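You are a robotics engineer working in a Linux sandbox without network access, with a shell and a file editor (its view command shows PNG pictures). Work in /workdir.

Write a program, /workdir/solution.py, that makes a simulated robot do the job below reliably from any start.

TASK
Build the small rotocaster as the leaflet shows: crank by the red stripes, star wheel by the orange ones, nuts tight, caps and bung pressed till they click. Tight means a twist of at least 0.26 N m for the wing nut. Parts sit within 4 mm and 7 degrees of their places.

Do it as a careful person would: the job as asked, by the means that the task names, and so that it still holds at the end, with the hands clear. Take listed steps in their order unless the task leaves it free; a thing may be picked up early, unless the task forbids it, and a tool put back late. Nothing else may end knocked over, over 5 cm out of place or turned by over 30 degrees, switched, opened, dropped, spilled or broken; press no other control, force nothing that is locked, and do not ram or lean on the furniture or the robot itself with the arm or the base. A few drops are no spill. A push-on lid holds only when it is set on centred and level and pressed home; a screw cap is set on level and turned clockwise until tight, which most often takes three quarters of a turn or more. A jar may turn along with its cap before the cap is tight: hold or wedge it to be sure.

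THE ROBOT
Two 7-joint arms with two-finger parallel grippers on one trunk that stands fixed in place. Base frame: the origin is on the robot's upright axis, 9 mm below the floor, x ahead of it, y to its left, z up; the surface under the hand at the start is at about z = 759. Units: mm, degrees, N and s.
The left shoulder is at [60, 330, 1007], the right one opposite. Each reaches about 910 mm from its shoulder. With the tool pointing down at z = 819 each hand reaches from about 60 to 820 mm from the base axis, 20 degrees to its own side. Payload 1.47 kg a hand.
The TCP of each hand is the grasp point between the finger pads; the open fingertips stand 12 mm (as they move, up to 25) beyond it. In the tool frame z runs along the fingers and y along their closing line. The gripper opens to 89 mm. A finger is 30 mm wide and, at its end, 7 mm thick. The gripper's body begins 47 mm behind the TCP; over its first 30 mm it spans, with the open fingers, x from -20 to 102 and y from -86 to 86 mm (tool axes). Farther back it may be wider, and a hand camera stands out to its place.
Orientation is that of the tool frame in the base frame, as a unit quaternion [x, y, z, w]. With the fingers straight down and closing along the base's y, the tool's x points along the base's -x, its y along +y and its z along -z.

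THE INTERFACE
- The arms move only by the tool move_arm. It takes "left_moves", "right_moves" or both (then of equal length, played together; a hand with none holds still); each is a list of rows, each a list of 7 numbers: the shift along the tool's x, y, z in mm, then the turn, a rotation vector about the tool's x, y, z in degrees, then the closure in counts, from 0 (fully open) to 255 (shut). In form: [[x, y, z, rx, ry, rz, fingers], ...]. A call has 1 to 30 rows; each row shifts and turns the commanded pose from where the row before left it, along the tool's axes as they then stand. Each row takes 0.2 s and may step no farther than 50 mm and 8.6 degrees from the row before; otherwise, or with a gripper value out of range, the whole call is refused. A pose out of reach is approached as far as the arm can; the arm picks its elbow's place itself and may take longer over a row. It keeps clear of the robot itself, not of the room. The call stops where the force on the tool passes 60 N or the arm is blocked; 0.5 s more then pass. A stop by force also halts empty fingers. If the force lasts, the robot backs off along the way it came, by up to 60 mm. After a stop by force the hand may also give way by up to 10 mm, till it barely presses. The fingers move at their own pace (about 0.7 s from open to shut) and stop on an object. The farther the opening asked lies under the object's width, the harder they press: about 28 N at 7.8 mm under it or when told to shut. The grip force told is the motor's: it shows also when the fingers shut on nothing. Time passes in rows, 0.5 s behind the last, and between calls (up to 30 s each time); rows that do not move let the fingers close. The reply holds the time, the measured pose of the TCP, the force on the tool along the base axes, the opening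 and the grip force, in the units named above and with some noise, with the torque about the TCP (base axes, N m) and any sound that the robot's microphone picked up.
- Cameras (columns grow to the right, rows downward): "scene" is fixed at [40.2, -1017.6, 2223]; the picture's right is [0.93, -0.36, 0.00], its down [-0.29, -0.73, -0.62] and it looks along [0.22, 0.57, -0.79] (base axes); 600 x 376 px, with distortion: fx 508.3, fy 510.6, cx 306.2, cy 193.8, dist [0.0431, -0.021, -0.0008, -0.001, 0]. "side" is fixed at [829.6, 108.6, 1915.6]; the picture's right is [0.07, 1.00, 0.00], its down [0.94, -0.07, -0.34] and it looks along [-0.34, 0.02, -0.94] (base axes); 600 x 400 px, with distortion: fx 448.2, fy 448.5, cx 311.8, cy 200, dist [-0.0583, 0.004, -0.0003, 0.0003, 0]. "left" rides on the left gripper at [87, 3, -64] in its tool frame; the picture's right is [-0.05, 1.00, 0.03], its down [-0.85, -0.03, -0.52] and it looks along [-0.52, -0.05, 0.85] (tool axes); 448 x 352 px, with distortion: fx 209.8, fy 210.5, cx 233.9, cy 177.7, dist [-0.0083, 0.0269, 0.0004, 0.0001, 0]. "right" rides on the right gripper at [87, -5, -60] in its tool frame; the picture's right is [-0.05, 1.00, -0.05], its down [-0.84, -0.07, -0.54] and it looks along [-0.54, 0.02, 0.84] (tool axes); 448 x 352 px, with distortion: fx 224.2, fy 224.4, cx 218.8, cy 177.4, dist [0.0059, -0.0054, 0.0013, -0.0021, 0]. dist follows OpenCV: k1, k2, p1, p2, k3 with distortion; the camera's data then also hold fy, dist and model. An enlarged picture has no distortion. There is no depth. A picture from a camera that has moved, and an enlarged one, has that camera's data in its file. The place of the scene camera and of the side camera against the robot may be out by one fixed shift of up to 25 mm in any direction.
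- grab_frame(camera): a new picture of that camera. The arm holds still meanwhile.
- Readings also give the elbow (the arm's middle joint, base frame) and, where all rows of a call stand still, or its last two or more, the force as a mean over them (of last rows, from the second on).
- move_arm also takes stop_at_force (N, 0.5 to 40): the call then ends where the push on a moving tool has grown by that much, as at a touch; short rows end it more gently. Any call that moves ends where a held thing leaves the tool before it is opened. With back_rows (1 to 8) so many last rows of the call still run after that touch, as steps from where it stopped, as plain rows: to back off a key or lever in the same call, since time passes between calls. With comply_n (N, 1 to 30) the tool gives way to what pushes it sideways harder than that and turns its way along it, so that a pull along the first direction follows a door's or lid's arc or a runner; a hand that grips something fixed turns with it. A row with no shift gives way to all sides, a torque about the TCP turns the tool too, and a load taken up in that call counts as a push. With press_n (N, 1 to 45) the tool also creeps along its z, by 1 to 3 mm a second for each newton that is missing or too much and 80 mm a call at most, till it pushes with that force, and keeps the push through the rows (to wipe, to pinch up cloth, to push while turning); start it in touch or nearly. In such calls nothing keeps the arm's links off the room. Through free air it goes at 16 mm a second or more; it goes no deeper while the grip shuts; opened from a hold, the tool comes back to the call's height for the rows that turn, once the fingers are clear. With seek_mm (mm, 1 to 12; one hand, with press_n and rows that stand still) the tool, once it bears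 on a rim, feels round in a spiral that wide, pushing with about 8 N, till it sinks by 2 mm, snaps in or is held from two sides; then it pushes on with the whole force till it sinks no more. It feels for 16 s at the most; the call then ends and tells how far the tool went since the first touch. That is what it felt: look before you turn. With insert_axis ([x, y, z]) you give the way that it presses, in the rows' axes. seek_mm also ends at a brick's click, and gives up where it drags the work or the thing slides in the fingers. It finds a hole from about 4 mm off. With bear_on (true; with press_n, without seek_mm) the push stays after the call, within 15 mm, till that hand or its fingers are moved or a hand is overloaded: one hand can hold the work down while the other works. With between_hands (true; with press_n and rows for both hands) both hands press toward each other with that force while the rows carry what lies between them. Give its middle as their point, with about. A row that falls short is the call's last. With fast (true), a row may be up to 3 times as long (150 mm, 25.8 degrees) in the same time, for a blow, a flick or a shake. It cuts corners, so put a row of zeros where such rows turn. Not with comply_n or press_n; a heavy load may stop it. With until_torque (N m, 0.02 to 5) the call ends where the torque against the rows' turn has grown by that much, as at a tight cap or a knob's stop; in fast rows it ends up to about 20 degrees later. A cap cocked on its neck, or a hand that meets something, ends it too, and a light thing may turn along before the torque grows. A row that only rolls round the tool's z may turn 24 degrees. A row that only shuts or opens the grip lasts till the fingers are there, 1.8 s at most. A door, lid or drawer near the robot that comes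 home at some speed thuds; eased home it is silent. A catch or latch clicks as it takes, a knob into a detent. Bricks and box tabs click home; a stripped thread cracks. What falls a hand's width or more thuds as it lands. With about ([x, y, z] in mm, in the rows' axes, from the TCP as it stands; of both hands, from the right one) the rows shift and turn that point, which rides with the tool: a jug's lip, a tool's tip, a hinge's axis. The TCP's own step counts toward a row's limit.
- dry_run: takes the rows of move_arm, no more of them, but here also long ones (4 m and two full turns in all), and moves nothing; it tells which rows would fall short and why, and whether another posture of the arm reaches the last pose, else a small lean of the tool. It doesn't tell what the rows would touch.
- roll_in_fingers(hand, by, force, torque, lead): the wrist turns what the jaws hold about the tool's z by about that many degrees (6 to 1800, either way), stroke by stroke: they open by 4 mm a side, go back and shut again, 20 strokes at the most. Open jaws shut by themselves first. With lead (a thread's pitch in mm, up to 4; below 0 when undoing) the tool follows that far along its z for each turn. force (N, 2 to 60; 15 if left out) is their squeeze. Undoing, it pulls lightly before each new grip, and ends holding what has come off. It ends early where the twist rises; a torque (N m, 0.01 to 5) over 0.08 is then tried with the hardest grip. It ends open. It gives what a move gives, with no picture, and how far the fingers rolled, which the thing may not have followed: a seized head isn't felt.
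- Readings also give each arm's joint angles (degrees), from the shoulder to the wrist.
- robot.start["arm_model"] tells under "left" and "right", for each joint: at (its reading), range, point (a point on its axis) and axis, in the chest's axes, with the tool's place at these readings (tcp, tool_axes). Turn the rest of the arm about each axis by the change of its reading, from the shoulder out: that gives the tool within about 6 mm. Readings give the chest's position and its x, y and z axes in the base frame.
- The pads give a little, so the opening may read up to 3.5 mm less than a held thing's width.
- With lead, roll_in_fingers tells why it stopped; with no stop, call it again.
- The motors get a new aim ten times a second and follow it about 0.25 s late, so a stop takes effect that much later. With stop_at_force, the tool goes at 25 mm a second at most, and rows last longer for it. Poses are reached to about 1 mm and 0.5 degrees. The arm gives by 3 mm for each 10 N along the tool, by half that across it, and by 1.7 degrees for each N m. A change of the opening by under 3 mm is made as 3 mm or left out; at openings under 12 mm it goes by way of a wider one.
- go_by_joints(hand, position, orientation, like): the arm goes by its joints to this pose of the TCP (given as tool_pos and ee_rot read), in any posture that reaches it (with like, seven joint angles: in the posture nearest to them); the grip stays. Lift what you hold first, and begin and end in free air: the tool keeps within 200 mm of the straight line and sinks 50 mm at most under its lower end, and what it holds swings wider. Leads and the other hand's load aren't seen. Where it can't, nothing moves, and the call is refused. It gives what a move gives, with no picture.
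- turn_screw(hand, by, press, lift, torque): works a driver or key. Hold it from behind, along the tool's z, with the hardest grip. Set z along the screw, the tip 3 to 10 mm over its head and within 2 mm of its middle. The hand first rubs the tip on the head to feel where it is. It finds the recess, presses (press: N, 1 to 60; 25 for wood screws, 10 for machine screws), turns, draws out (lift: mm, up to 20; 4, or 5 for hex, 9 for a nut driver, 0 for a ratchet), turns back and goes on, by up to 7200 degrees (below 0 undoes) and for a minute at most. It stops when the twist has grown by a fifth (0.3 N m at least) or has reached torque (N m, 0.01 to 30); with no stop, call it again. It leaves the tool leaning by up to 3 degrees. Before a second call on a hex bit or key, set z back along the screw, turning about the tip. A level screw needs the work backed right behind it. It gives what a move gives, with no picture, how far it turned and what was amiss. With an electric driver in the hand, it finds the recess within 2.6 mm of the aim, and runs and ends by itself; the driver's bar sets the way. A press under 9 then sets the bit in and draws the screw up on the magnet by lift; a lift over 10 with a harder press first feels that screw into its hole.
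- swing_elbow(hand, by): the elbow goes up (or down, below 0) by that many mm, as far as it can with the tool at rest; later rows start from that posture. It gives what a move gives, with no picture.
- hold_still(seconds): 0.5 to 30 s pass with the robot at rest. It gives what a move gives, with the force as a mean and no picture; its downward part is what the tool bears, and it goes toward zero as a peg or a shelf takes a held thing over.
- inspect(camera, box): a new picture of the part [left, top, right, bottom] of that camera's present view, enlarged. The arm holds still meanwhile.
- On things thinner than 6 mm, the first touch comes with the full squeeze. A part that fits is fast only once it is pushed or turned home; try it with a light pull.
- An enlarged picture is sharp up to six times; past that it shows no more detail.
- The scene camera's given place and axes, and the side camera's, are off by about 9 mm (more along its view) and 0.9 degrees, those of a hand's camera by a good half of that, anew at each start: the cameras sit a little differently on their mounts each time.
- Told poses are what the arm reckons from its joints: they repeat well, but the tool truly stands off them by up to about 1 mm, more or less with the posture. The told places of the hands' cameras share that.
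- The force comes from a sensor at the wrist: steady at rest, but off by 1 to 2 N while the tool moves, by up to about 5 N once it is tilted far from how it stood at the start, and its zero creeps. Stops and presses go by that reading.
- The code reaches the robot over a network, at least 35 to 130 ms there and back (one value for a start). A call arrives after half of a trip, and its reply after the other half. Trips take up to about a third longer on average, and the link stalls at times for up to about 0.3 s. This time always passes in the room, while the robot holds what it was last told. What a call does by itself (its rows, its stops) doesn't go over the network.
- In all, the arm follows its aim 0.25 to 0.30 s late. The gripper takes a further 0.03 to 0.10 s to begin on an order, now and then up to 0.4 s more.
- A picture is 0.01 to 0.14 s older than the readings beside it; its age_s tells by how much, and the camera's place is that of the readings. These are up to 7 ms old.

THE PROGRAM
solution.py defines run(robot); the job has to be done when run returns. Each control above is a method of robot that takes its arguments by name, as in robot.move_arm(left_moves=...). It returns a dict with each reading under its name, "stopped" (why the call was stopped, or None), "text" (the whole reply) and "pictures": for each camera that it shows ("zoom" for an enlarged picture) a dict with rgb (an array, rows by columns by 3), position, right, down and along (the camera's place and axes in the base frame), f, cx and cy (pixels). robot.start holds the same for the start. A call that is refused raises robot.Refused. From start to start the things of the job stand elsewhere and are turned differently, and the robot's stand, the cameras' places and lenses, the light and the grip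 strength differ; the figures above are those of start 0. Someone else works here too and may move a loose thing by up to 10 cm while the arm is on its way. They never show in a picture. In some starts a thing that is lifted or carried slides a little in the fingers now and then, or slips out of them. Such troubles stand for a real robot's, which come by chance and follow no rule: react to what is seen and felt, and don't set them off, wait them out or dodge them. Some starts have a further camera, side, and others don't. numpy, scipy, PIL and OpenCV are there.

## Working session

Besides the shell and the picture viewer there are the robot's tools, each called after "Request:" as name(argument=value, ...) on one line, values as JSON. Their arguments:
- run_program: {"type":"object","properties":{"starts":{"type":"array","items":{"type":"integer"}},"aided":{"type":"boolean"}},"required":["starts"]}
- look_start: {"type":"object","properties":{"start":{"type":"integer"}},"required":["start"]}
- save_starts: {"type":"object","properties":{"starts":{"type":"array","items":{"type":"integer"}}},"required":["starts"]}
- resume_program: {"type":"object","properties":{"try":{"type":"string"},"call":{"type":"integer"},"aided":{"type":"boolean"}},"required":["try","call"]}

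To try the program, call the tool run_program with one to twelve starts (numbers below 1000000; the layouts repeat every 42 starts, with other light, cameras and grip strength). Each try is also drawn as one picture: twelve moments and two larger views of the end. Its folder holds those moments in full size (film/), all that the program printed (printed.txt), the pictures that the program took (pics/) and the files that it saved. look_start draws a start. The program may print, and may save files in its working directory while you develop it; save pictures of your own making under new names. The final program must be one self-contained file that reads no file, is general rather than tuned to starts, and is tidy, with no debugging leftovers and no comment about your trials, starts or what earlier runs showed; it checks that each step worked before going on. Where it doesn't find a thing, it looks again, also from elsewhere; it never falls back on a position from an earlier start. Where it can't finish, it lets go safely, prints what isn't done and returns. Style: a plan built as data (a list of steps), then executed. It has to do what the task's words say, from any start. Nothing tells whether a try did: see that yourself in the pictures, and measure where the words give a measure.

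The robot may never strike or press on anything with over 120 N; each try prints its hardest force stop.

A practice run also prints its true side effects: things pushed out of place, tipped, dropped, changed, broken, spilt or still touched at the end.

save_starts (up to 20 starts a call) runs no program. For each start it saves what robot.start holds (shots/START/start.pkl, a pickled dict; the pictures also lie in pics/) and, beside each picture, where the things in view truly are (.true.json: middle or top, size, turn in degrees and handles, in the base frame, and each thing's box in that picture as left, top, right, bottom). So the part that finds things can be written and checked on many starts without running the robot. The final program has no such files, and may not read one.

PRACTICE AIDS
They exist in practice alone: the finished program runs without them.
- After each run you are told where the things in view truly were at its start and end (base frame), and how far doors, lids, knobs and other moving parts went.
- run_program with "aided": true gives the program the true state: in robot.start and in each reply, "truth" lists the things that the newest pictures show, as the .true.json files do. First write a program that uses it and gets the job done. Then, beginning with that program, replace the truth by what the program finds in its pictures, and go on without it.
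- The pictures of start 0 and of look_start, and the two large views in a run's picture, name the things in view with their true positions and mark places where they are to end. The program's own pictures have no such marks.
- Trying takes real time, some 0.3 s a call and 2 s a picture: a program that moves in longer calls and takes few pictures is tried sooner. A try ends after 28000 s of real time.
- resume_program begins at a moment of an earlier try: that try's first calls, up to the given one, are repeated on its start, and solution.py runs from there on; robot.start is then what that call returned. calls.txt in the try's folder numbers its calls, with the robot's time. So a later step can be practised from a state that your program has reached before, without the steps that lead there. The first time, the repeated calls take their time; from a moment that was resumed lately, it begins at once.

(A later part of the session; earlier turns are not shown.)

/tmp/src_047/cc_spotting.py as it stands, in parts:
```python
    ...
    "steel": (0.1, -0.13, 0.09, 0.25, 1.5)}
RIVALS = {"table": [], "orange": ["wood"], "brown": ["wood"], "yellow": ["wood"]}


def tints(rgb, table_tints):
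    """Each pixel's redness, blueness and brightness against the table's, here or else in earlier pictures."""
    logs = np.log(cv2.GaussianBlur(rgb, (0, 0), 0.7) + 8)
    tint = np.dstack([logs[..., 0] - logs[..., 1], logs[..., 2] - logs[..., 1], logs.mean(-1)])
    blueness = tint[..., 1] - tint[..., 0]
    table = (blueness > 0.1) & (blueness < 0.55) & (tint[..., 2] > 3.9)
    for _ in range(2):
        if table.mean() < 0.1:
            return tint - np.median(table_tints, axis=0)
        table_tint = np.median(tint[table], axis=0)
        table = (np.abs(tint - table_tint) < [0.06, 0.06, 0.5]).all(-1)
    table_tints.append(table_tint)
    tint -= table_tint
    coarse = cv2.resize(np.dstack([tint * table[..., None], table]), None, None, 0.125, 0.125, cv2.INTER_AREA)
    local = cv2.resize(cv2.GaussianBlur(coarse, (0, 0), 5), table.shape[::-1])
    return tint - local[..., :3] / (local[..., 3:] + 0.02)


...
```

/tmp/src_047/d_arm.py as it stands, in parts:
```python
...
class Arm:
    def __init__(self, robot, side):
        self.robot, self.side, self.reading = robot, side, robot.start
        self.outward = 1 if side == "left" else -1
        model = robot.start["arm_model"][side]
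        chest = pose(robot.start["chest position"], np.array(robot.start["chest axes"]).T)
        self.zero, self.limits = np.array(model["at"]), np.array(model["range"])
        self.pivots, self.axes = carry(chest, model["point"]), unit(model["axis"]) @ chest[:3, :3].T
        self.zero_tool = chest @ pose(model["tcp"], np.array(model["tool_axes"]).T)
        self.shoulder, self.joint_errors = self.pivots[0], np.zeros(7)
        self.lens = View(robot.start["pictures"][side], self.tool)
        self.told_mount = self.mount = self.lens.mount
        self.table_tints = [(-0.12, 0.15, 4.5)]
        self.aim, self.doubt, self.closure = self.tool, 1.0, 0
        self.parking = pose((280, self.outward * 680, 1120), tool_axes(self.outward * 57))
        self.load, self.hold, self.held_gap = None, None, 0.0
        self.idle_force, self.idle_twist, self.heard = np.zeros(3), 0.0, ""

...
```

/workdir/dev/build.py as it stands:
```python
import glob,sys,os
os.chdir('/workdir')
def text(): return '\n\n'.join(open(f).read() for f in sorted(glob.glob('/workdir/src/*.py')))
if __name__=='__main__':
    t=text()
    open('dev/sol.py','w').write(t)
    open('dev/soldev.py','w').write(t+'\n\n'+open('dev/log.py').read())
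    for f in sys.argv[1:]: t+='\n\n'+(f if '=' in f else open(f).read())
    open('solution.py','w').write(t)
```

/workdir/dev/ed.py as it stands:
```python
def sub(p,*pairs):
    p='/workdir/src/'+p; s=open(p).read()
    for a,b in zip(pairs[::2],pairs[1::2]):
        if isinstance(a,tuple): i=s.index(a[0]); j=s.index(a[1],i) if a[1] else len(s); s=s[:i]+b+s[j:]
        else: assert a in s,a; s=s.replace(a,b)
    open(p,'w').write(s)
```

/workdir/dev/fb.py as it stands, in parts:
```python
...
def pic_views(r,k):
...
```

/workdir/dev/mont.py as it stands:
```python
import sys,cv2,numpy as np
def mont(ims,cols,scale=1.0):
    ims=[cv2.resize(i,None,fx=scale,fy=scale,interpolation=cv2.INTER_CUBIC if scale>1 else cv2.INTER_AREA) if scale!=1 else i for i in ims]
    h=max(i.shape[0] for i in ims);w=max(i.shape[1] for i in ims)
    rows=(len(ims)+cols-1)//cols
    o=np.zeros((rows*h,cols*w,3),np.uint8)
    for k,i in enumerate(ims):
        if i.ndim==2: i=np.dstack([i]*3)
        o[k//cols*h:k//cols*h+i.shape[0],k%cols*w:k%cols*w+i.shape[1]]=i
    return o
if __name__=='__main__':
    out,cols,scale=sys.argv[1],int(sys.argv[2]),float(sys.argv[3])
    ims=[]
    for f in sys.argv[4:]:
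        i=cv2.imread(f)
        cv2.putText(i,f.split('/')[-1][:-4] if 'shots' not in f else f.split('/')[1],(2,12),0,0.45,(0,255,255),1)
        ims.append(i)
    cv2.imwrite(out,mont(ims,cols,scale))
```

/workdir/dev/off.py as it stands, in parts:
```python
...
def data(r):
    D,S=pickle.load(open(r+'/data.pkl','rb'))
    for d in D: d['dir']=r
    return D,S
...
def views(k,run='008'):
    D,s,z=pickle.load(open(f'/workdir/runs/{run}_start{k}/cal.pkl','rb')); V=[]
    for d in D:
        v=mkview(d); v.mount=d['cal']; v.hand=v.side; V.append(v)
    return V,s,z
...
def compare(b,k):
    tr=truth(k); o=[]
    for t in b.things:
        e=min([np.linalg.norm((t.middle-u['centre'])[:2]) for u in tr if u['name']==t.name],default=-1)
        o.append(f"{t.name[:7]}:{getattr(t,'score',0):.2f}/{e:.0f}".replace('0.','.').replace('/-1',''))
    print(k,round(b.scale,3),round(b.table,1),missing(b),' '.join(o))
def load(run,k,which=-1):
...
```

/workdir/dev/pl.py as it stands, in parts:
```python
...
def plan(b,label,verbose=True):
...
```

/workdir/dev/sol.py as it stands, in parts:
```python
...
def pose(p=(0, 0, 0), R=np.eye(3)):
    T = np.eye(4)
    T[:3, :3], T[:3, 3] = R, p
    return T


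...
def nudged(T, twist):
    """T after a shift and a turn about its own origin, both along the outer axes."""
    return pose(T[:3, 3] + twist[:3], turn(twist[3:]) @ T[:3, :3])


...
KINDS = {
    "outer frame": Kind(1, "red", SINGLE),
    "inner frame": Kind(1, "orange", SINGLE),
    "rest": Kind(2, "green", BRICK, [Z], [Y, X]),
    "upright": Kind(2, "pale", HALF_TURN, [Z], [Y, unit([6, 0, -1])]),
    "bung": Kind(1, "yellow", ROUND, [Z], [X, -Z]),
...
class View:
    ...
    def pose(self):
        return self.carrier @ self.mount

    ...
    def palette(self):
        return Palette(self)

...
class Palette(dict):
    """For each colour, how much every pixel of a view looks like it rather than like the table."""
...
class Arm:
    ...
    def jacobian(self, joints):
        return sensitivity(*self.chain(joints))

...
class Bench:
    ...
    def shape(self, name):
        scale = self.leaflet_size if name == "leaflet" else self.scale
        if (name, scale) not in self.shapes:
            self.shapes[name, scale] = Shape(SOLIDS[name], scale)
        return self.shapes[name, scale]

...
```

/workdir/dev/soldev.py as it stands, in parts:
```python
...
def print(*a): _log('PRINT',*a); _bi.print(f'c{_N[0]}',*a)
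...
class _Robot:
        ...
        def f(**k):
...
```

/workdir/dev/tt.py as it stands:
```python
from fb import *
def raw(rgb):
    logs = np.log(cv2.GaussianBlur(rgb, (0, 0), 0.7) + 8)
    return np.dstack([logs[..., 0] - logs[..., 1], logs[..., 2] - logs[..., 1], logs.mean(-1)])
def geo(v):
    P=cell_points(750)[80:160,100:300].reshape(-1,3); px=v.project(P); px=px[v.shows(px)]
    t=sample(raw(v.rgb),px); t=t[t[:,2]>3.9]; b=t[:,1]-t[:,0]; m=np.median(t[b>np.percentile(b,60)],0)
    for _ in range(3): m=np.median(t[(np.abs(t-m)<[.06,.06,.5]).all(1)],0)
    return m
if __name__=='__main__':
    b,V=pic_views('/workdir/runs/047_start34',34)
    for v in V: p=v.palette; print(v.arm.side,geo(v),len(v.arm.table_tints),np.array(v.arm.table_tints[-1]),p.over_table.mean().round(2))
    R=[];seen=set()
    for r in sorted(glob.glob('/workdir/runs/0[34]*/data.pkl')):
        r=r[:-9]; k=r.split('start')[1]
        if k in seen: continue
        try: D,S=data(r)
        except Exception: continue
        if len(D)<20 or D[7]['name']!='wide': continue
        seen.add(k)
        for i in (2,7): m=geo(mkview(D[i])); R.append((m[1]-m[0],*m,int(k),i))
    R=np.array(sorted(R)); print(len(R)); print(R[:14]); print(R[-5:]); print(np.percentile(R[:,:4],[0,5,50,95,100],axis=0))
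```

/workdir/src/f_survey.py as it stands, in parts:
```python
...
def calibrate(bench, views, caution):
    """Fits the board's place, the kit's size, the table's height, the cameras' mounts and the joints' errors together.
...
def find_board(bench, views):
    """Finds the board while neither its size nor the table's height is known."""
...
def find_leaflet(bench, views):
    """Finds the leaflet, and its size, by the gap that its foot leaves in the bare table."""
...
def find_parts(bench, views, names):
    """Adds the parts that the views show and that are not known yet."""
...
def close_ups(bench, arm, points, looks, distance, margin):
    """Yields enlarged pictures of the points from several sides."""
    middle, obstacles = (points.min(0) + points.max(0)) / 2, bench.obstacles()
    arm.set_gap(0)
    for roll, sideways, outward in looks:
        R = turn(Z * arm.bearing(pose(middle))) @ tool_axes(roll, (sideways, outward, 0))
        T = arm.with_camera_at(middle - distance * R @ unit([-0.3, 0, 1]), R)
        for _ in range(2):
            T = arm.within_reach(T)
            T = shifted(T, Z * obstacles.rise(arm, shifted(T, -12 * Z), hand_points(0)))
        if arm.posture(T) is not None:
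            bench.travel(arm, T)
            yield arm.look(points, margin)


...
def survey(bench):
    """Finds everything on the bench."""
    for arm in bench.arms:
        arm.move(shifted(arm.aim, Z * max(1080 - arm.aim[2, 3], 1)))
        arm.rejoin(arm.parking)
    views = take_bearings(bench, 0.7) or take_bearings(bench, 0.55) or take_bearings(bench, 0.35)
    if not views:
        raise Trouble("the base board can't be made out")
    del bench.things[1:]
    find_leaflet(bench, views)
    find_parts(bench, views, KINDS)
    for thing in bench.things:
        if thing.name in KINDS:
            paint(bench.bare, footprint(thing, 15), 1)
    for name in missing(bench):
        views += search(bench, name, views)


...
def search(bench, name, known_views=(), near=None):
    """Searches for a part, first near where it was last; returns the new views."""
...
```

```bash
cd /workdir/dev && grep -n "rgb\|tint" ../src/[d-i]*.py | cut -c1-170; python3 - <<'E'
from ed import sub
sub('cc_spotting.py',("def tints(rgb, table_tints):","    for _ in range(2):"),'''def plain_tints(rgb):
    """Each pixel's redness, blueness and brightness."""
    logs = np.log(cv2.GaussianBlur(rgb, (0, 0), 0.7) + 8)
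    return np.dstack([logs[..., 0] - logs[..., 1], logs[..., 2] - logs[..., 1], logs.mean(-1)])


def coolest_tint(rgb):
    """The tint of the coolest third of a picture; in a wide view of the bench, that is the table."""
    tint = plain_tints(rgb)
    tint = tint[tint[..., 2] > DARK]
    return np.median(tint[tint @ COOLNESS >= np.percentile(tint @ COOLNESS, 67)], axis=0)


def tints(rgb, table_tints):
    """Each pixel's tint against the table's, here or else in the camera's earlier pictures."""
    tint = plain_tints(rgb)
    cooler = (tint - table_tints[0]) @ COOLNESS
    table = (cooler > -0.15) & (cooler < 0.1) & (tint[..., 2] > DARK)
''',
'"yellow": ["wood"]}\n','"yellow": ["wood"]}\nCOOLNESS = np.array([-1, 1, 0])\nDARK = 3.8  # the brightness below which a pixel\'s hue tells little\n')
sub('d_arm.py',"[(-0.12, 0.15, 4.5)]","[coolest_tint(self.lens.rgb)]")
sub('f_survey.py',"        views += search(bench, name, views)","        views += search(bench, name, views)\n        del views[10:-20]")
E
python3 build.py && cat > fb3.py <<'E'
from fb import *
import resource
D=None
b,V=pic_views('/workdir/runs/047_start34',34)
print([v.palette.over_table.mean().round(2) for v in V],[np.array(a.table_tints) for a in b.arms])
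sol.find_board(b,V); print(b.table,b.scale)
b.table=747.; b.placed['board'].pose[2,3]=747; b.scale=.93; b.placed['board'].shape=b.shape('board'); sol.calibrate(b,V,6); print(b.table,b.scale)
sol.find_leaflet(b,V); f=sol.candidates
def g(b,n,v,th=False):
    r=f(b,n,v,th); print(n,[(round(float(s),2),T[:2,3].round().tolist()) for s,T in r[:4]]); return r
sol.candidates=g; sol.find_parts(b,V,KINDS); compare(b,34); print(resource.getrusage(0).ru_maxrss/1e3,'MB')
E
python3 fb3.py
```

```text
../src/d_arm.py:78:        self.table_tints = [(-0.12, 0.15, 4.5)]
../src/f_survey.py:287:    logs = np.log(sample(cv2.GaussianBlur(view.rgb, (0, 0), 1), view.project(
[np.float64(0.39), np.float64(0.51), np.float64(0.71), np.float64(0.88), np.float64(0.78), np.float64(0.5), np.float64(0.56), np.float64(0.83), np.float64(0.85), np.float64(0.77)] [array([[-0.17,  0.02,  4.67],
       [-0.17,  0.02,  4.6 ],
       [-0.18,  0.02,  4.57],
       [-0.17,  0.02,  4.66],
       [-0.17,  0.02,  4.61],
       [-0.17,  0.02,  4.61]], dtype=float32), array([[-0.1 , -0.02,  4.74],
       [-0.09, -0.03,  4.83],
       [-0.09, -0.03,  4.65],
       [-0.09, -0.03,  4.68],
       [-0.09, -0.03,  4.64],
       [-0.09, -0.03,  4.6 ]], dtype=float32)]
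737.2246903027319 0.9631252314881485
742.1427880912009 0.9498844555953365
outer frame [(0.43, [738.0, 315.0])]
inner frame [(0.42, [423.0, 221.0]), (0.36, [423.0, 221.0]), (0.22, [419.0, 226.0]), (0.19, [405.0, 218.0])]
rest [(0.52, [530.0, 511.0]), (0.43, [352.0, 445.0]), (0.31, [349.0, 442.0]), (0.27, [535.0, 501.0])]
upright [(0.59, [665.0, -254.0]), (0.48, [669.0, -311.0])]
bung [(0.5, [684.0, -422.0])]
batten [(0.37, [473.0, -448.0]), (0.14, [488.0, -444.0]), (0.13, [452.0, -461.0])]
crank [(0.38, [261.0, -595.0])]
star wheel [(0.43, [680.0, -369.0])]
upper mould [(0.47, [652.0, -649.0]), (0.46, [650.0, -648.0]), (0.46, [400.0, -539.0]), (0.31, [652.0, -652.0])]
lower mould [(0.49, [400.0, -539.0]), (0.36, [398.0, -538.0]), (0.35, [393.0, -544.0]), (0.33, [406.0, -533.0])]
peg [(0.26, [740.0, -486.0]), (0.2, [735.0, -480.0])]
blue cap [(0.48, [634.0, -496.0]), (0.43, [619.0, -491.0]), (0.42, [313.0, -375.0]), (0.41, [302.0, -363.0])]
black cap [(0.47, [587.0, -189.0]), (0.43, [367.0, -252.0]), (0.42, [360.0, -245.0]), (0.41, [588.0, -184.0])]
wing nut [(0.38, [501.0, -242.0]), (0.38, [502.0, -242.0]), (0.37, [571.0, -332.0]), (0.37, [502.0, -242.0])]
34 0.95 742.1 ['peg'] board:.00/1 leaflet:.00 rack:.00 outer f:.00/9 inner f:.00/6 rest:.00/4 rest:.00/1 upright:.00/3 upright:.00/3 bung:.00 batten:.00/2 crank:.00/4 star wh:.00/5 upper m:.00/5 lower m:.00/1 blue ca:.00/4 blue ca:.00/4 black c:.00/2 black c:.00/236 wing nu:.00 wing nu:.00
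286.64 MB
```

```bash
cd /workdir/dev && cat > surv2.py <<'E'
from off import *
import multiprocessing as mp, sol, solold
def one(r):
    run,k=int(r.split('/')[-2][:3]),int(r.split('start')[1].split('/')[0]); o=[]
    for m in (solold,sol):
        b,V=load(run,k,'peg'); old=list(b.things); vs=V[:10]
        for a in b.arms: a.table_tints=[sol.coolest_tint(a.lens.rgb)] if m is sol else [(-.12,.15,4.5)]
        for v in vs: v.carrier=nudged(v.told,v.jacobian@v.arm.joint_errors); v.__dict__['palette']=m.Palette(v)
        b.things=[t for t in old if t.name in('board','leaflet')]
        m.find_parts(b,vs,KINDS)
        o.append([t.name for t in old if not any(u.name==t.name and np.linalg.norm(u.middle-t.middle)<4 for u in b.things)])
    print(run,k,*o,[len(a.table_tints) for a in b.arms],flush=True)
if __name__=='__main__':
    mp.Pool(2).map(one,sorted(sum([glob.glob('/workdir/runs/'+a+'/data.pkl') for a in sys.argv[1:]],[])),1)
E
export OMP_NUM_THREADS=1 OPENBLAS_NUM_THREADS=1; timeout 575 python3 surv2.py '044*' '045*' '049*' | tr '\n' ';'
```

```text
44 108 [] [] [6, 6];44 114 [] [] [6, 6];44 131 [] [] [6, 6];44 127 [] [] [6, 6];44 133 [] [] [6, 6];44 137 [] [] [6, 6];44 138 [] [] [6, 6];44 139 [] [] [6, 6];44 141 [] [] [6, 6];44 143 [] [] [6, 6];44 144 [] [] [6, 6];44 145 [] [] [6, 6];45 147 [] [] [6, 6];45 146 [] [] [6, 6];45 148 [] [] [6, 6];45 149 [] [] [6, 6];45 150 [] [] [6, 6];45 151 [] [] [6, 6];45 152 [] [] [6, 6];45 153 [] [] [6, 6];45 154 [] [] [6, 6];45 155 [] [] [6, 6];45 156 [] [] [6, 6];45 157 [] [] [6, 6];49 76 [] [] [6, 6];49 74 [] [] [6, 6];49 77 [] [] [6, 6];49 80 [] [] [6, 6];
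```

```bash
cd /workdir && sed -n 145,290p src/g_planning.py; cat dev/pl.py
```

```text
def lying(thing, spots, up):
    """Poses in which the thing can be set down at the spots with this axis up."""
    shape = thing.shape
    return [pose(spot - R @ shape.middle * [1, 1, 0] - Z * (shape.vertices @ R[2]).min(), R)
            for spot in spots for R in attitudes(up, KINDS[thing.name].symmetry, 45)]


def drops(thing, T):
    """The poses in which the thing may be let go so as to end at T."""
    tilt = RIGHTING.get(thing.name, 0) * (T[2, 2] > 0.5 and not lies_as_usual(thing))
    return [shifted(T @ pose(R=turn(X * by)), Z * (HOP + 0.4 * tilt)) for by in sorted({tilt, -tilt})]


def route_cost(route):
    return sum(transfer.cost + RELAY_COST for transfer in route) - RELAY_COST if route else np.inf


class Planner:
    """Finds ways to move one thing while all else stands still."""

    def __init__(self, bench, thing, *ignored):
        self.bench, self.thing, self.obstacles, self.known = bench, thing, bench.obstacles(thing, *ignored), {}
        self.itself = Obstacles([Thing(thing.name, thing.shape, np.eye(4))], -np.inf)

    def pick_up(self, worst=MOST_COST):
        """The best way to grip the thing where it lies, or None."""
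        return self.transfer([self.thing.pose], [self.thing.pose], Arrival(), worst)

    def recall(self, function, *arguments):
        key = (function, *[np.int32(a * 100 + 1e6 + 0.3).tobytes() if isinstance(a, np.ndarray) else a
                           for a in arguments])
            self.known[key] = function(*arguments)

    def reach(self, arm, T):
        points = np.vstack([hand_points(40), Z * 25 - T[2, :3] * np.ptp(self.thing.shape.vertices[:, 2])])
        return reach_cost(self.obstacles, arm, T, points) + mishap_cost(self.bench, T)

    def best_end(self, arm, poses, grasp, seat, width, back, worst):
        """(cost, pose) for that one of the part's poses at which the arm holds it best."""
        best, leans = (np.inf, None), lean_cost(poses @ grasp)
        for i in np.argsort(leans.round(2), kind="stable"):
            cost = leans[i]
            if cost < worst:
                cost += max(self.recall(self.reach, arm, shifted(poses[i] @ grasp, back * k)) for k in (0, 1))
            if cost < worst:
                cost += self.recall(room_cost, self.obstacles, poses[i] @ seat, width, back)
            if cost < worst:
                best, worst = (cost, poses[i]), cost - 1 - (len(poses) > 8) * 2
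        return best

    def transfer(self, starts, goals, arrival=Arrival(), worst=MOST_COST, *arms):
        """The best way to bring the thing with one grip from one of the starts to one of the goals, or None."""
        ends = [np.array([U for T in poses for U in alike(self.thing, T)]) for poses in (starts, goals)]
        order, worst, best = np.argsort([len(poses) for poses in ends]), min(worst, MOST_COST), None
        options = [([lean_cost(poses @ pose(R=R)).min() for poses in ends] + [grip.cost], grip, R)
                   for grip in GRIPS[self.thing.name][:1 if arrival.coaxial else None] for R in orientations(grip)]
        for least, grip, R in sorted(options, key=lambda option: sum(option[0])):
            width = grip.width * self.bench.scale
            ways = seats(self.bench, grip, R) if sum(least) < worst and width < FULL_GAP - 2 else []
            if arrival.coaxial:
                ways = [(cost, seat) for cost, seat in ways if np.abs(seat[:2, 2:]).max() < 0.01]
            for (seat_cost, seat), arm in itertools.product(ways, arms or self.bench.arms):
                costs, chosen = least + [seat_cost + 0.4 * (arm is not self.bench.active)], [None, None]
                if sum(costs) >= worst or self.recall(self.itself.clearance, seat, width + 3) < 1:
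                    continue
                for i in order:
                    if sum(costs) < worst:
                        costs[i], chosen[i] = self.best_end(
                            arm, ends[i], ways[0][1], seat, width, arrival.back * i, worst - sum(costs) + costs[i])
                if sum(costs) < worst:
                    worst, best = sum(costs) - 0.3, Transfer(sum(costs), arm, inverse(seat), width, *chosen)
        return best

    def stops(self):
        """For each axis that may point up, the poses in which the thing can be set down on its way."""
        kind, spots = KINDS[self.thing.name], self.recall(free_spots, self.bench, self.thing)
        return [lying(self.thing, spots, up)
                for up in kind.ups + kind.odd_ups * (not lies_as_usual(self.thing)) if spots]

    def direct(self, goal, arrival, worst):
        """The best route of one transfer; [] if there is none."""
        only = self.transfer([self.thing.pose], [goal], arrival, worst)
        return [only] if only else []

    def relayed(self, goal, arrival, worst):
        """A route by way of the table that ends with the best grip there is; [] if there is none."""
        best = []
        for stops, arm in itertools.product(self.stops(), self.bench.arms):
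            last = worst > RELAY_COST + 3 and self.transfer(stops, [goal], arrival, worst - RELAY_COST, arm)
            if last:
                seat = inverse(last.hold)
                costs = [self.best_end(arm, np.array(alike(self.thing, T)), seat, seat, last.width, 0 * Z, MOST_COST)[0]
                         for T in stops]
                stops = [U for T, cost in zip(stops, costs) if cost < min(costs) + 5 for U in drops(self.thing, T)]
                first = stops and self.transfer([self.thing.pose], stops, Arrival(), worst - RELAY_COST - last.cost)
                if first:
                    best, worst = [first, last], route_cost([first, last])
        return best

    def detour(self, goal, arrival, worst):
        """The first of as many transfers as it takes, found by working back from the goal; None if none do."""
        stops, goals, first = sum(self.stops(), []), [goal], None
        while goals and not first:
            onward = [self.transfer([T], goals, arrival, worst) for T in stops]
            goals, arrival = [U for T in itertools.compress(stops, onward) for U in drops(self.thing, T)], Arrival()
            stops = [T for T, leg in zip(stops, onward) if not leg]
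            first = self.transfer([self.thing.pose], goals) if goals else None
        return first
from off import *
def plan(b,label,verbose=True):
    step=[s for s in make_plan(*b.caps) if s.label==label][0]; t=time.time()
    parts=[p for p in b.named(step.part) if not p.host]; keep=[p.pose for p in parts]; route=[]; thing=None
    try:
        for _ in range(6):
            thing,tr,last=next_transfer(b,step,parts); route.append(tr)
            if not tr: raise Trouble("")
            if last: break
            thing.pose=tr.goal
            for T in sum(Planner(b,Thing(thing.name,thing.shape,tr.start)).stops(),[]) if thing.name in RIGHTING else ():
                for U in drops(Thing(thing.name,thing.shape,tr.start),T):
                    if np.allclose(U[:3,:3],tr.goal[:3,:3],atol=1e-3) or any(np.allclose(A[:3,:3],tr.goal[:3,:3],atol=1e-3) for A in alike(thing,U)): thing.pose=pose(tr.goal[:3,3],T[:3,:3])
            thing.pose=shifted(thing.pose,Z*(b.table-thing.corners[:,2].min()))
        else: route=[]
    except Trouble: thing,route=None,[]
    for p,k in zip(parts,keep): p.astray=False; p.pose=k
    if not verbose: return route,thing
    print(label,round(time.time()-t,1),*[f"{p.arm.side[0]}{p.cost:.0f}{[int(round(angle((T@inverse(p.hold))[:3,2],-Z))) for T in(p.start,p.goal)]}{p.goal[:2,3].round()}" for p in route])
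```

Request:
save_starts(starts=[300,301,302,303,304,305,306,307,308,309,310,311,312,313,314,315,316,317,318,319])

```text
shots/300: start.pkl, pics/000_scene.true.json, pics/000_right.true.json, pics/000_left.true.json, pics/000_side.true.json
shots/301: start.pkl, pics/000_scene.true.json, pics/000_right.true.json, pics/000_left.true.json, pics/000_side.true.json
shots/302: start.pkl, pics/000_scene.true.json, pics/000_right.true.json, pics/000_left.true.json, pics/000_side.true.json
shots/303: start.pkl, pics/000_scene.true.json, pics/000_right.true.json, pics/000_left.true.json, pics/000_side.true.json
shots/304: start.pkl, pics/000_scene.true.json, pics/000_right.true.json, pics/000_left.true.json, pics/000_side.true.json
shots/305: start.pkl, pics/000_scene.true.json, pics/000_right.true.json, pics/000_left.true.json, pics/000_side.true.json
shots/306: start.pkl, pics/000_scene.true.json, pics/000_right.true.json, pics/000_left.true.json, pics/000_side.true.json
shots/307: start.pkl, pics/000_scene.true.json, pics/000_right.true.json, pics/000_left.true.json, pics/000_side.true.json
shots/308: start.pkl, pics/000_scene.true.json, pics/000_right.true.json, pics/000_left.true.json, pics/000_side.true.json
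shots/309: start.pkl, pics/000_scene.true.json, pics/000_right.true.json, pics/000_left.true.json, pics/000_side.true.json
shots/310: start.pkl, pics/000_scene.true.json, pics/000_right.true.json, pics/000_left.true.json, pics/000_side.true.json
shots/311: start.pkl, pics/000_scene.true.json, pics/000_right.true.json, pics/000_left.true.json, pics/000_side.true.json
shots/312: start.pkl, pics/000_scene.true.json, pics/000_right.true.json, pics/000_left.true.json, pics/000_side.true.json
shots/313: start.pkl, pics/000_scene.true.json, pics/000_right.true.json, pics/000_left.true.json, pics/000_side.true.json
shots/314: start.pkl, pics/000_scene.true.json, pics/000_right.true.json, pics/000_left.true.json, pics/000_side.true.json
shots/315: start.pkl, pics/000_scene.true.json, pics/000_right.true.json, pics/000_left.true.json, pics/000_side.true.json
shots/316: start.pkl, pics/000_scene.true.json, pics/000_right.true.json, pics/000_left.true.json, pics/000_side.true.json
shots/317: start.pkl, pics/000_scene.true.json, pics/000_right.true.json, pics/000_left.true.json, pics/000_side.true.json
shots/318: start.pkl, pics/000_scene.true.json, pics/000_right.true.json, pics/000_left.true.json, pics/000_side.true.json
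shots/319: start.pkl, pics/000_scene.true.json, pics/000_right.true.json, pics/000_left.true.json, pics/000_side.true.json
```

Request:
save_starts(starts=[320,321,322,323,324,325,326,327,328,329,330,331,332,333,334,335,336,337,338,339])

```text
shots/320: start.pkl, pics/000_scene.true.json, pics/000_right.true.json, pics/000_left.true.json, pics/000_side.true.json
shots/321: start.pkl, pics/000_scene.true.json, pics/000_right.true.json, pics/000_left.true.json, pics/000_side.true.json
shots/322: start.pkl, pics/000_scene.true.json, pics/000_right.true.json, pics/000_left.true.json, pics/000_side.true.json
shots/323: start.pkl, pics/000_scene.true.json, pics/000_right.true.json, pics/000_left.true.json, pics/000_side.true.json
shots/324: start.pkl, pics/000_scene.true.json, pics/000_right.true.json, pics/000_left.true.json, pics/000_side.true.json
shots/325: start.pkl, pics/000_scene.true.json, pics/000_right.true.json, pics/000_left.true.json, pics/000_side.true.json
shots/326: start.pkl, pics/000_scene.true.json, pics/000_right.true.json, pics/000_left.true.json, pics/000_side.true.json
shots/327: start.pkl, pics/000_scene.true.json, pics/000_right.true.json, pics/000_left.true.json, pics/000_side.true.json
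shots/328: start.pkl, pics/000_scene.true.json, pics/000_right.true.json, pics/000_left.true.json, pics/000_side.true.json
shots/329: start.pkl, pics/000_scene.true.json, pics/000_right.true.json, pics/000_left.true.json, pics/000_side.true.json
shots/330: start.pkl, pics/000_scene.true.json, pics/000_right.true.json, pics/000_left.true.json, pics/000_side.true.json
shots/331: start.pkl, pics/000_scene.true.json, pics/000_right.true.json, pics/000_left.true.json, pics/000_side.true.json
shots/332: start.pkl, pics/000_scene.true.json, pics/000_right.true.json, pics/000_left.true.json, pics/000_side.true.json
shots/333: start.pkl, pics/000_scene.true.json, pics/000_right.true.json, pics/000_left.true.json, pics/000_side.true.json
shots/334: start.pkl, pics/000_scene.true.json, pics/000_right.true.json, pics/000_left.true.json, pics/000_side.true.json
shots/335: start.pkl, pics/000_scene.true.json, pics/000_right.true.json, pics/000_left.true.json, pics/000_side.true.json
shots/336: start.pkl, pics/000_scene.true.json, pics/000_right.true.json, pics/000_left.true.json, pics/000_side.true.json
shots/337: start.pkl, pics/000_scene.true.json, pics/000_right.true.json, pics/000_left.true.json, pics/000_side.true.json
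shots/338: start.pkl, pics/000_scene.true.json, pics/000_right.true.json, pics/000_left.true.json, pics/000_side.true.json
shots/339: start.pkl, pics/000_scene.true.json, pics/000_right.true.json, pics/000_left.true.json, pics/000_side.true.json
```

Request:
save_starts(starts=[340,341,342,343,344,345,346,347,348,349,350,351,352,353,354,355,356,357,358,359])

```text
shots/340: start.pkl, pics/000_scene.true.json, pics/000_right.true.json, pics/000_left.true.json, pics/000_side.true.json
shots/341: start.pkl, pics/000_scene.true.json, pics/000_right.true.json, pics/000_left.true.json, pics/000_side.true.json
shots/342: start.pkl, pics/000_scene.true.json, pics/000_right.true.json, pics/000_left.true.json, pics/000_side.true.json
shots/343: start.pkl, pics/000_scene.true.json, pics/000_right.true.json, pics/000_left.true.json, pics/000_side.true.json
shots/344: start.pkl, pics/000_scene.true.json, pics/000_right.true.json, pics/000_left.true.json, pics/000_side.true.json
shots/345: start.pkl, pics/000_scene.true.json, pics/000_right.true.json, pics/000_left.true.json, pics/000_side.true.json
shots/346: start.pkl, pics/000_scene.true.json, pics/000_right.true.json, pics/000_left.true.json, pics/000_side.true.json
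shots/347: start.pkl, pics/000_scene.true.json, pics/000_right.true.json, pics/000_left.true.json, pics/000_side.true.json
shots/348: start.pkl, pics/000_scene.true.json, pics/000_right.true.json, pics/000_left.true.json, pics/000_side.true.json
shots/349: start.pkl, pics/000_scene.true.json, pics/000_right.true.json, pics/000_left.true.json, pics/000_side.true.json
shots/350: start.pkl, pics/000_scene.true.json, pics/000_right.true.json, pics/000_left.true.json, pics/000_side.true.json
shots/351: start.pkl, pics/000_scene.true.json, pics/000_right.true.json, pics/000_left.true.json, pics/000_side.true.json
shots/352: start.pkl, pics/000_scene.true.json, pics/000_right.true.json, pics/000_left.true.json, pics/000_side.true.json
shots/353: start.pkl, pics/000_scene.true.json, pics/000_right.true.json, pics/000_left.true.json, pics/000_side.true.json
shots/354: start.pkl, pics/000_scene.true.json, pics/000_right.true.json, pics/000_left.true.json, pics/000_side.true.json
shots/355: start.pkl, pics/000_scene.true.json, pics/000_right.true.json, pics/000_left.true.json, pics/000_side.true.json
shots/356: start.pkl, pics/000_scene.true.json, pics/000_right.true.json, pics/000_left.true.json, pics/000_side.true.json
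shots/357: start.pkl, pics/000_scene.true.json, pics/000_right.true.json, pics/000_left.true.json, pics/000_side.true.json
shots/358: start.pkl, pics/000_scene.true.json, pics/000_right.true.json, pics/000_left.true.json, pics/000_side.true.json
shots/359: start.pkl, pics/000_scene.true.json, pics/000_right.true.json, pics/000_left.true.json, pics/000_side.true.json
```

Request:
save_starts(starts=[360,361,362,363,364,365,366,367,368,369,370,371,372,373,374,375,376,377,378,379])

```text
shots/360: start.pkl, pics/000_scene.true.json, pics/000_right.true.json, pics/000_left.true.json, pics/000_side.true.json
shots/361: start.pkl, pics/000_scene.true.json, pics/000_right.true.json, pics/000_left.true.json, pics/000_side.true.json
shots/362: start.pkl, pics/000_scene.true.json, pics/000_right.true.json, pics/000_left.true.json, pics/000_side.true.json
shots/363: start.pkl, pics/000_scene.true.json, pics/000_right.true.json, pics/000_left.true.json, pics/000_side.true.json
shots/364: start.pkl, pics/000_scene.true.json, pics/000_right.true.json, pics/000_left.true.json, pics/000_side.true.json
shots/365: start.pkl, pics/000_scene.true.json, pics/000_right.true.json, pics/000_left.true.json, pics/000_side.true.json
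shots/366: start.pkl, pics/000_scene.true.json, pics/000_right.true.json, pics/000_left.true.json, pics/000_side.true.json
shots/367: start.pkl, pics/000_scene.true.json, pics/000_right.true.json, pics/000_left.true.json, pics/000_side.true.json
shots/368: start.pkl, pics/000_scene.true.json, pics/000_right.true.json, pics/000_left.true.json, pics/000_side.true.json
shots/369: start.pkl, pics/000_scene.true.json, pics/000_right.true.json, pics/000_left.true.json, pics/000_side.true.json
shots/370: start.pkl, pics/000_scene.true.json, pics/000_right.true.json, pics/000_left.true.json, pics/000_side.true.json
shots/371: start.pkl, pics/000_scene.true.json, pics/000_right.true.json, pics/000_left.true.json, pics/000_side.true.json
shots/372: start.pkl, pics/000_scene.true.json, pics/000_right.true.json, pics/000_left.true.json, pics/000_side.true.json
shots/373: start.pkl, pics/000_scene.true.json, pics/000_right.true.json, pics/000_left.true.json, pics/000_side.true.json
shots/374: start.pkl, pics/000_scene.true.json, pics/000_right.true.json, pics/000_left.true.json, pics/000_side.true.json
shots/375: start.pkl, pics/000_scene.true.json, pics/000_right.true.json, pics/000_left.true.json, pics/000_side.true.json
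shots/376: start.pkl, pics/000_scene.true.json, pics/000_right.true.json, pics/000_left.true.json, pics/000_side.true.json
shots/377: start.pkl, pics/000_scene.true.json, pics/000_right.true.json, pics/000_left.true.json, pics/000_side.true.json
shots/378: start.pkl, pics/000_scene.true.json, pics/000_right.true.json, pics/000_left.true.json, pics/000_side.true.json
shots/379: start.pkl, pics/000_scene.true.json, pics/000_right.true.json, pics/000_left.true.json, pics/000_side.true.json
```

Request:
save_starts(starts=[380,381,382,383,384,385,386,387,388,389,390,391,392,393,394,395,396,397,398,399])

```text
shots/380: start.pkl, pics/000_scene.true.json, pics/000_right.true.json, pics/000_left.true.json, pics/000_side.true.json
shots/381: start.pkl, pics/000_scene.true.json, pics/000_right.true.json, pics/000_left.true.json, pics/000_side.true.json
shots/382: start.pkl, pics/000_scene.true.json, pics/000_right.true.json, pics/000_left.true.json, pics/000_side.true.json
shots/383: start.pkl, pics/000_scene.true.json, pics/000_right.true.json, pics/000_left.true.json, pics/000_side.true.json
shots/384: start.pkl, pics/000_scene.true.json, pics/000_right.true.json, pics/000_left.true.json, pics/000_side.true.json
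shots/385: start.pkl, pics/000_scene.true.json, pics/000_right.true.json, pics/000_left.true.json, pics/000_side.true.json
shots/386: start.pkl, pics/000_scene.true.json, pics/000_right.true.json, pics/000_left.true.json, pics/000_side.true.json
shots/387: start.pkl, pics/000_scene.true.json, pics/000_right.true.json, pics/000_left.true.json, pics/000_side.true.json
shots/388: start.pkl, pics/000_scene.true.json, pics/000_right.true.json, pics/000_left.true.json, pics/000_side.true.json
shots/389: start.pkl, pics/000_scene.true.json, pics/000_right.true.json, pics/000_left.true.json, pics/000_side.true.json
shots/390: start.pkl, pics/000_scene.true.json, pics/000_right.true.json, pics/000_left.true.json, pics/000_side.true.json
shots/391: start.pkl, pics/000_scene.true.json, pics/000_right.true.json, pics/000_left.true.json, pics/000_side.true.json
shots/392: start.pkl, pics/000_scene.true.json, pics/000_right.true.json, pics/000_left.true.json, pics/000_side.true.json
shots/393: start.pkl, pics/000_scene.true.json, pics/000_right.true.json, pics/000_left.true.json, pics/000_side.true.json
shots/394: start.pkl, pics/000_scene.true.json, pics/000_right.true.json, pics/000_left.true.json, pics/000_side.true.json
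shots/395: start.pkl, pics/000_scene.true.json, pics/000_right.true.json, pics/000_left.true.json, pics/000_side.true.json
shots/396: start.pkl, pics/000_scene.true.json, pics/000_right.true.json, pics/000_left.true.json, pics/000_side.true.json
shots/397: start.pkl, pics/000_scene.true.json, pics/000_right.true.json, pics/000_left.true.json, pics/000_side.true.json
shots/398: start.pkl, pics/000_scene.true.json, pics/000_right.true.json, pics/000_left.true.json, pics/000_side.true.json
shots/399: start.pkl, pics/000_scene.true.json, pics/000_right.true.json, pics/000_left.true.json, pics/000_side.true.json
```

```bash
cd /workdir/dev && cat > mem.py <<'E'
from pl import *
import resource
b,V=load(49,80,"red-side upright's cap"); print(resource.getrusage(0).ru_maxrss/1e3)
plan(b,"red-side upright's cap"); print(resource.getrusage(0).ru_maxrss/1e3)
b,V=load(49,80,"orange-side frame cap"); plan(b,"orange-side frame cap"); print(resource.getrusage(0).ru_maxrss/1e3)
E
python3 mem.py
```

```text
128.864
red-side upright's cap 54.8 r2[0, 0][360.  70.] l36[60, 30][370.  70.] r3[0, 0][664. -64.]
153.176
orange-side frame cap 0.5 r1[0, 0][ 557. -171.]
161.024
```

```bash
cd /workdir/dev && cat > tt4.py <<'E'
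from tt import *
import sol
def stats(start):
    out=[]
    for a in sol.Bench(NS(start=start)).arms:
        c=sol.coolest_tint(a.lens.rgb); g=geo(a.lens); p=start['pictures'][a.side]; im=np.float32(p['rgb']); gr=im.mean(-1)
        t=raw(im); m=cv2.erode(np.uint8((np.abs(t-c)<[.06,.06,.4]).all(-1)),np.ones((5,5)))>0
        noise=1.48*np.median(np.abs(gr-cv2.blur(gr,(3,3)))[m])/gr[m].mean()*100
        g1=np.hypot(*np.gradient(gr)); g2=np.hypot(*np.gradient(cv2.GaussianBlur(gr,(0,0),1.5)))
        out.append([c[1]-c[0],c[0]+c[1],c[2],noise,np.percentile(g1,99)/np.percentile(g2,99),(im.max(-1)>250).mean()*100,p['dist'][0],p['f'],(c-g)@[-1,1,0],m.mean()])
    return out
names='cool magenta bright noise sharp clip k1 f err share'.split()
new=np.array([[*s,k,i] for k in range(300,400) for i,s in enumerate(stats(pickle.load(open(f'/workdir/shots/{k}/start.pkl','rb'))))])
fs={f.split('start')[1]:f for f in sorted(glob.glob('/workdir/runs/04*/start.pkl'))}
old=np.array([s for f in fs.values() for s in stats(pickle.load(open(f,'rb')))])
for j,n in enumerate(names):
    o=np.argsort(new[:,j]); f=lambda I:' '.join(f"{new[i,j]:.2f}({new[i,-2]:.0f}{'lr'[int(new[i,-1])]})" for i in I)
    print(n,'tried',np.percentile(old[:,j],[0,50,100]),'| low',f(o[:4]),'| high',f(o[::-1][:4]))
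E
python3 tt4.py
```

```text
cool tried [0.07 0.29 0.56] | low 0.09(369r) 0.09(357l) 0.10(396r) 0.11(342r) | high 0.52(343l) 0.50(358l) 0.50(346l) 0.47(373r)
magenta tried [-0.25 -0.    0.24] | low -0.24(395r) -0.22(325l) -0.19(315r) -0.19(306r) | high 0.30(313l) 0.27(353l) 0.24(336l) 0.22(350l)
bright tried [4.32 4.66 5.07] | low 4.21(353r) 4.24(328l) 4.27(327l) 4.29(332l) | high 5.26(334r) 5.10(340r) 5.03(324r) 4.99(386l)
noise tried [0.45 0.89 2.27] | low 0.30(334r) 0.35(340r) 0.42(303l) 0.43(362r) | high 2.33(376r) 2.22(358l) 2.17(331l) 2.17(345l)
sharp tried [1.52 1.91 2.43] | low 1.51(306r) 1.52(347l) 1.54(341r) 1.55(393l) | high 2.53(390r) 2.44(336l) 2.41(384l) 2.40(325l)
clip tried [0.   0.   7.17] | low 0.00(300l) 0.00(300r) 0.00(301r) 0.00(302l) | high 18.30(342l) 15.13(334r) 11.49(303l) 11.22(340r)
k1 tried [-0.06 -0.02  0.02] | low -0.06(339l) -0.06(313r) -0.06(358l) -0.06(399r) | high 0.02(341r) 0.02(355r) 0.01(331r) 0.01(306r)
f tried [190.4  227.85 261.3 ] | low 190.40(319r) 191.80(368l) 192.00(394r) 192.20(392l) | high 260.20(395l) 258.60(326r) 256.40(310r) 255.20(367r)
err tried [-0.    0.01  0.03] | low -0.00(313l) -0.00(346l) -0.00(337l) -0.00(322l) | high 0.03(377l) 0.03(397r) 0.03(328r) 0.02(388r)
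share tried [0.25 0.41 0.64] | low 0.25(322l) 0.26(375l) 0.26(313l) 0.27(388l) | high 0.62(360r) 0.56(301r) 0.56(359r) 0.55(325r)
```

```bash
cd /workdir && python3 dev/build.py dev/log.py "_LIMIT=7000" && python3 -c "import solution" && (setsid nohup sh -c 'for i in $(seq 1 500); do echo $(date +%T) $(free -m | awk "NR==2{print \$3,\$7}") $(ps -eo rss --sort=-rss | sed -n 2,4p | tr "\n" " "); sleep 10; done' > /tmp/mem.log 2>&1 &)
```

```text
(no output)
```

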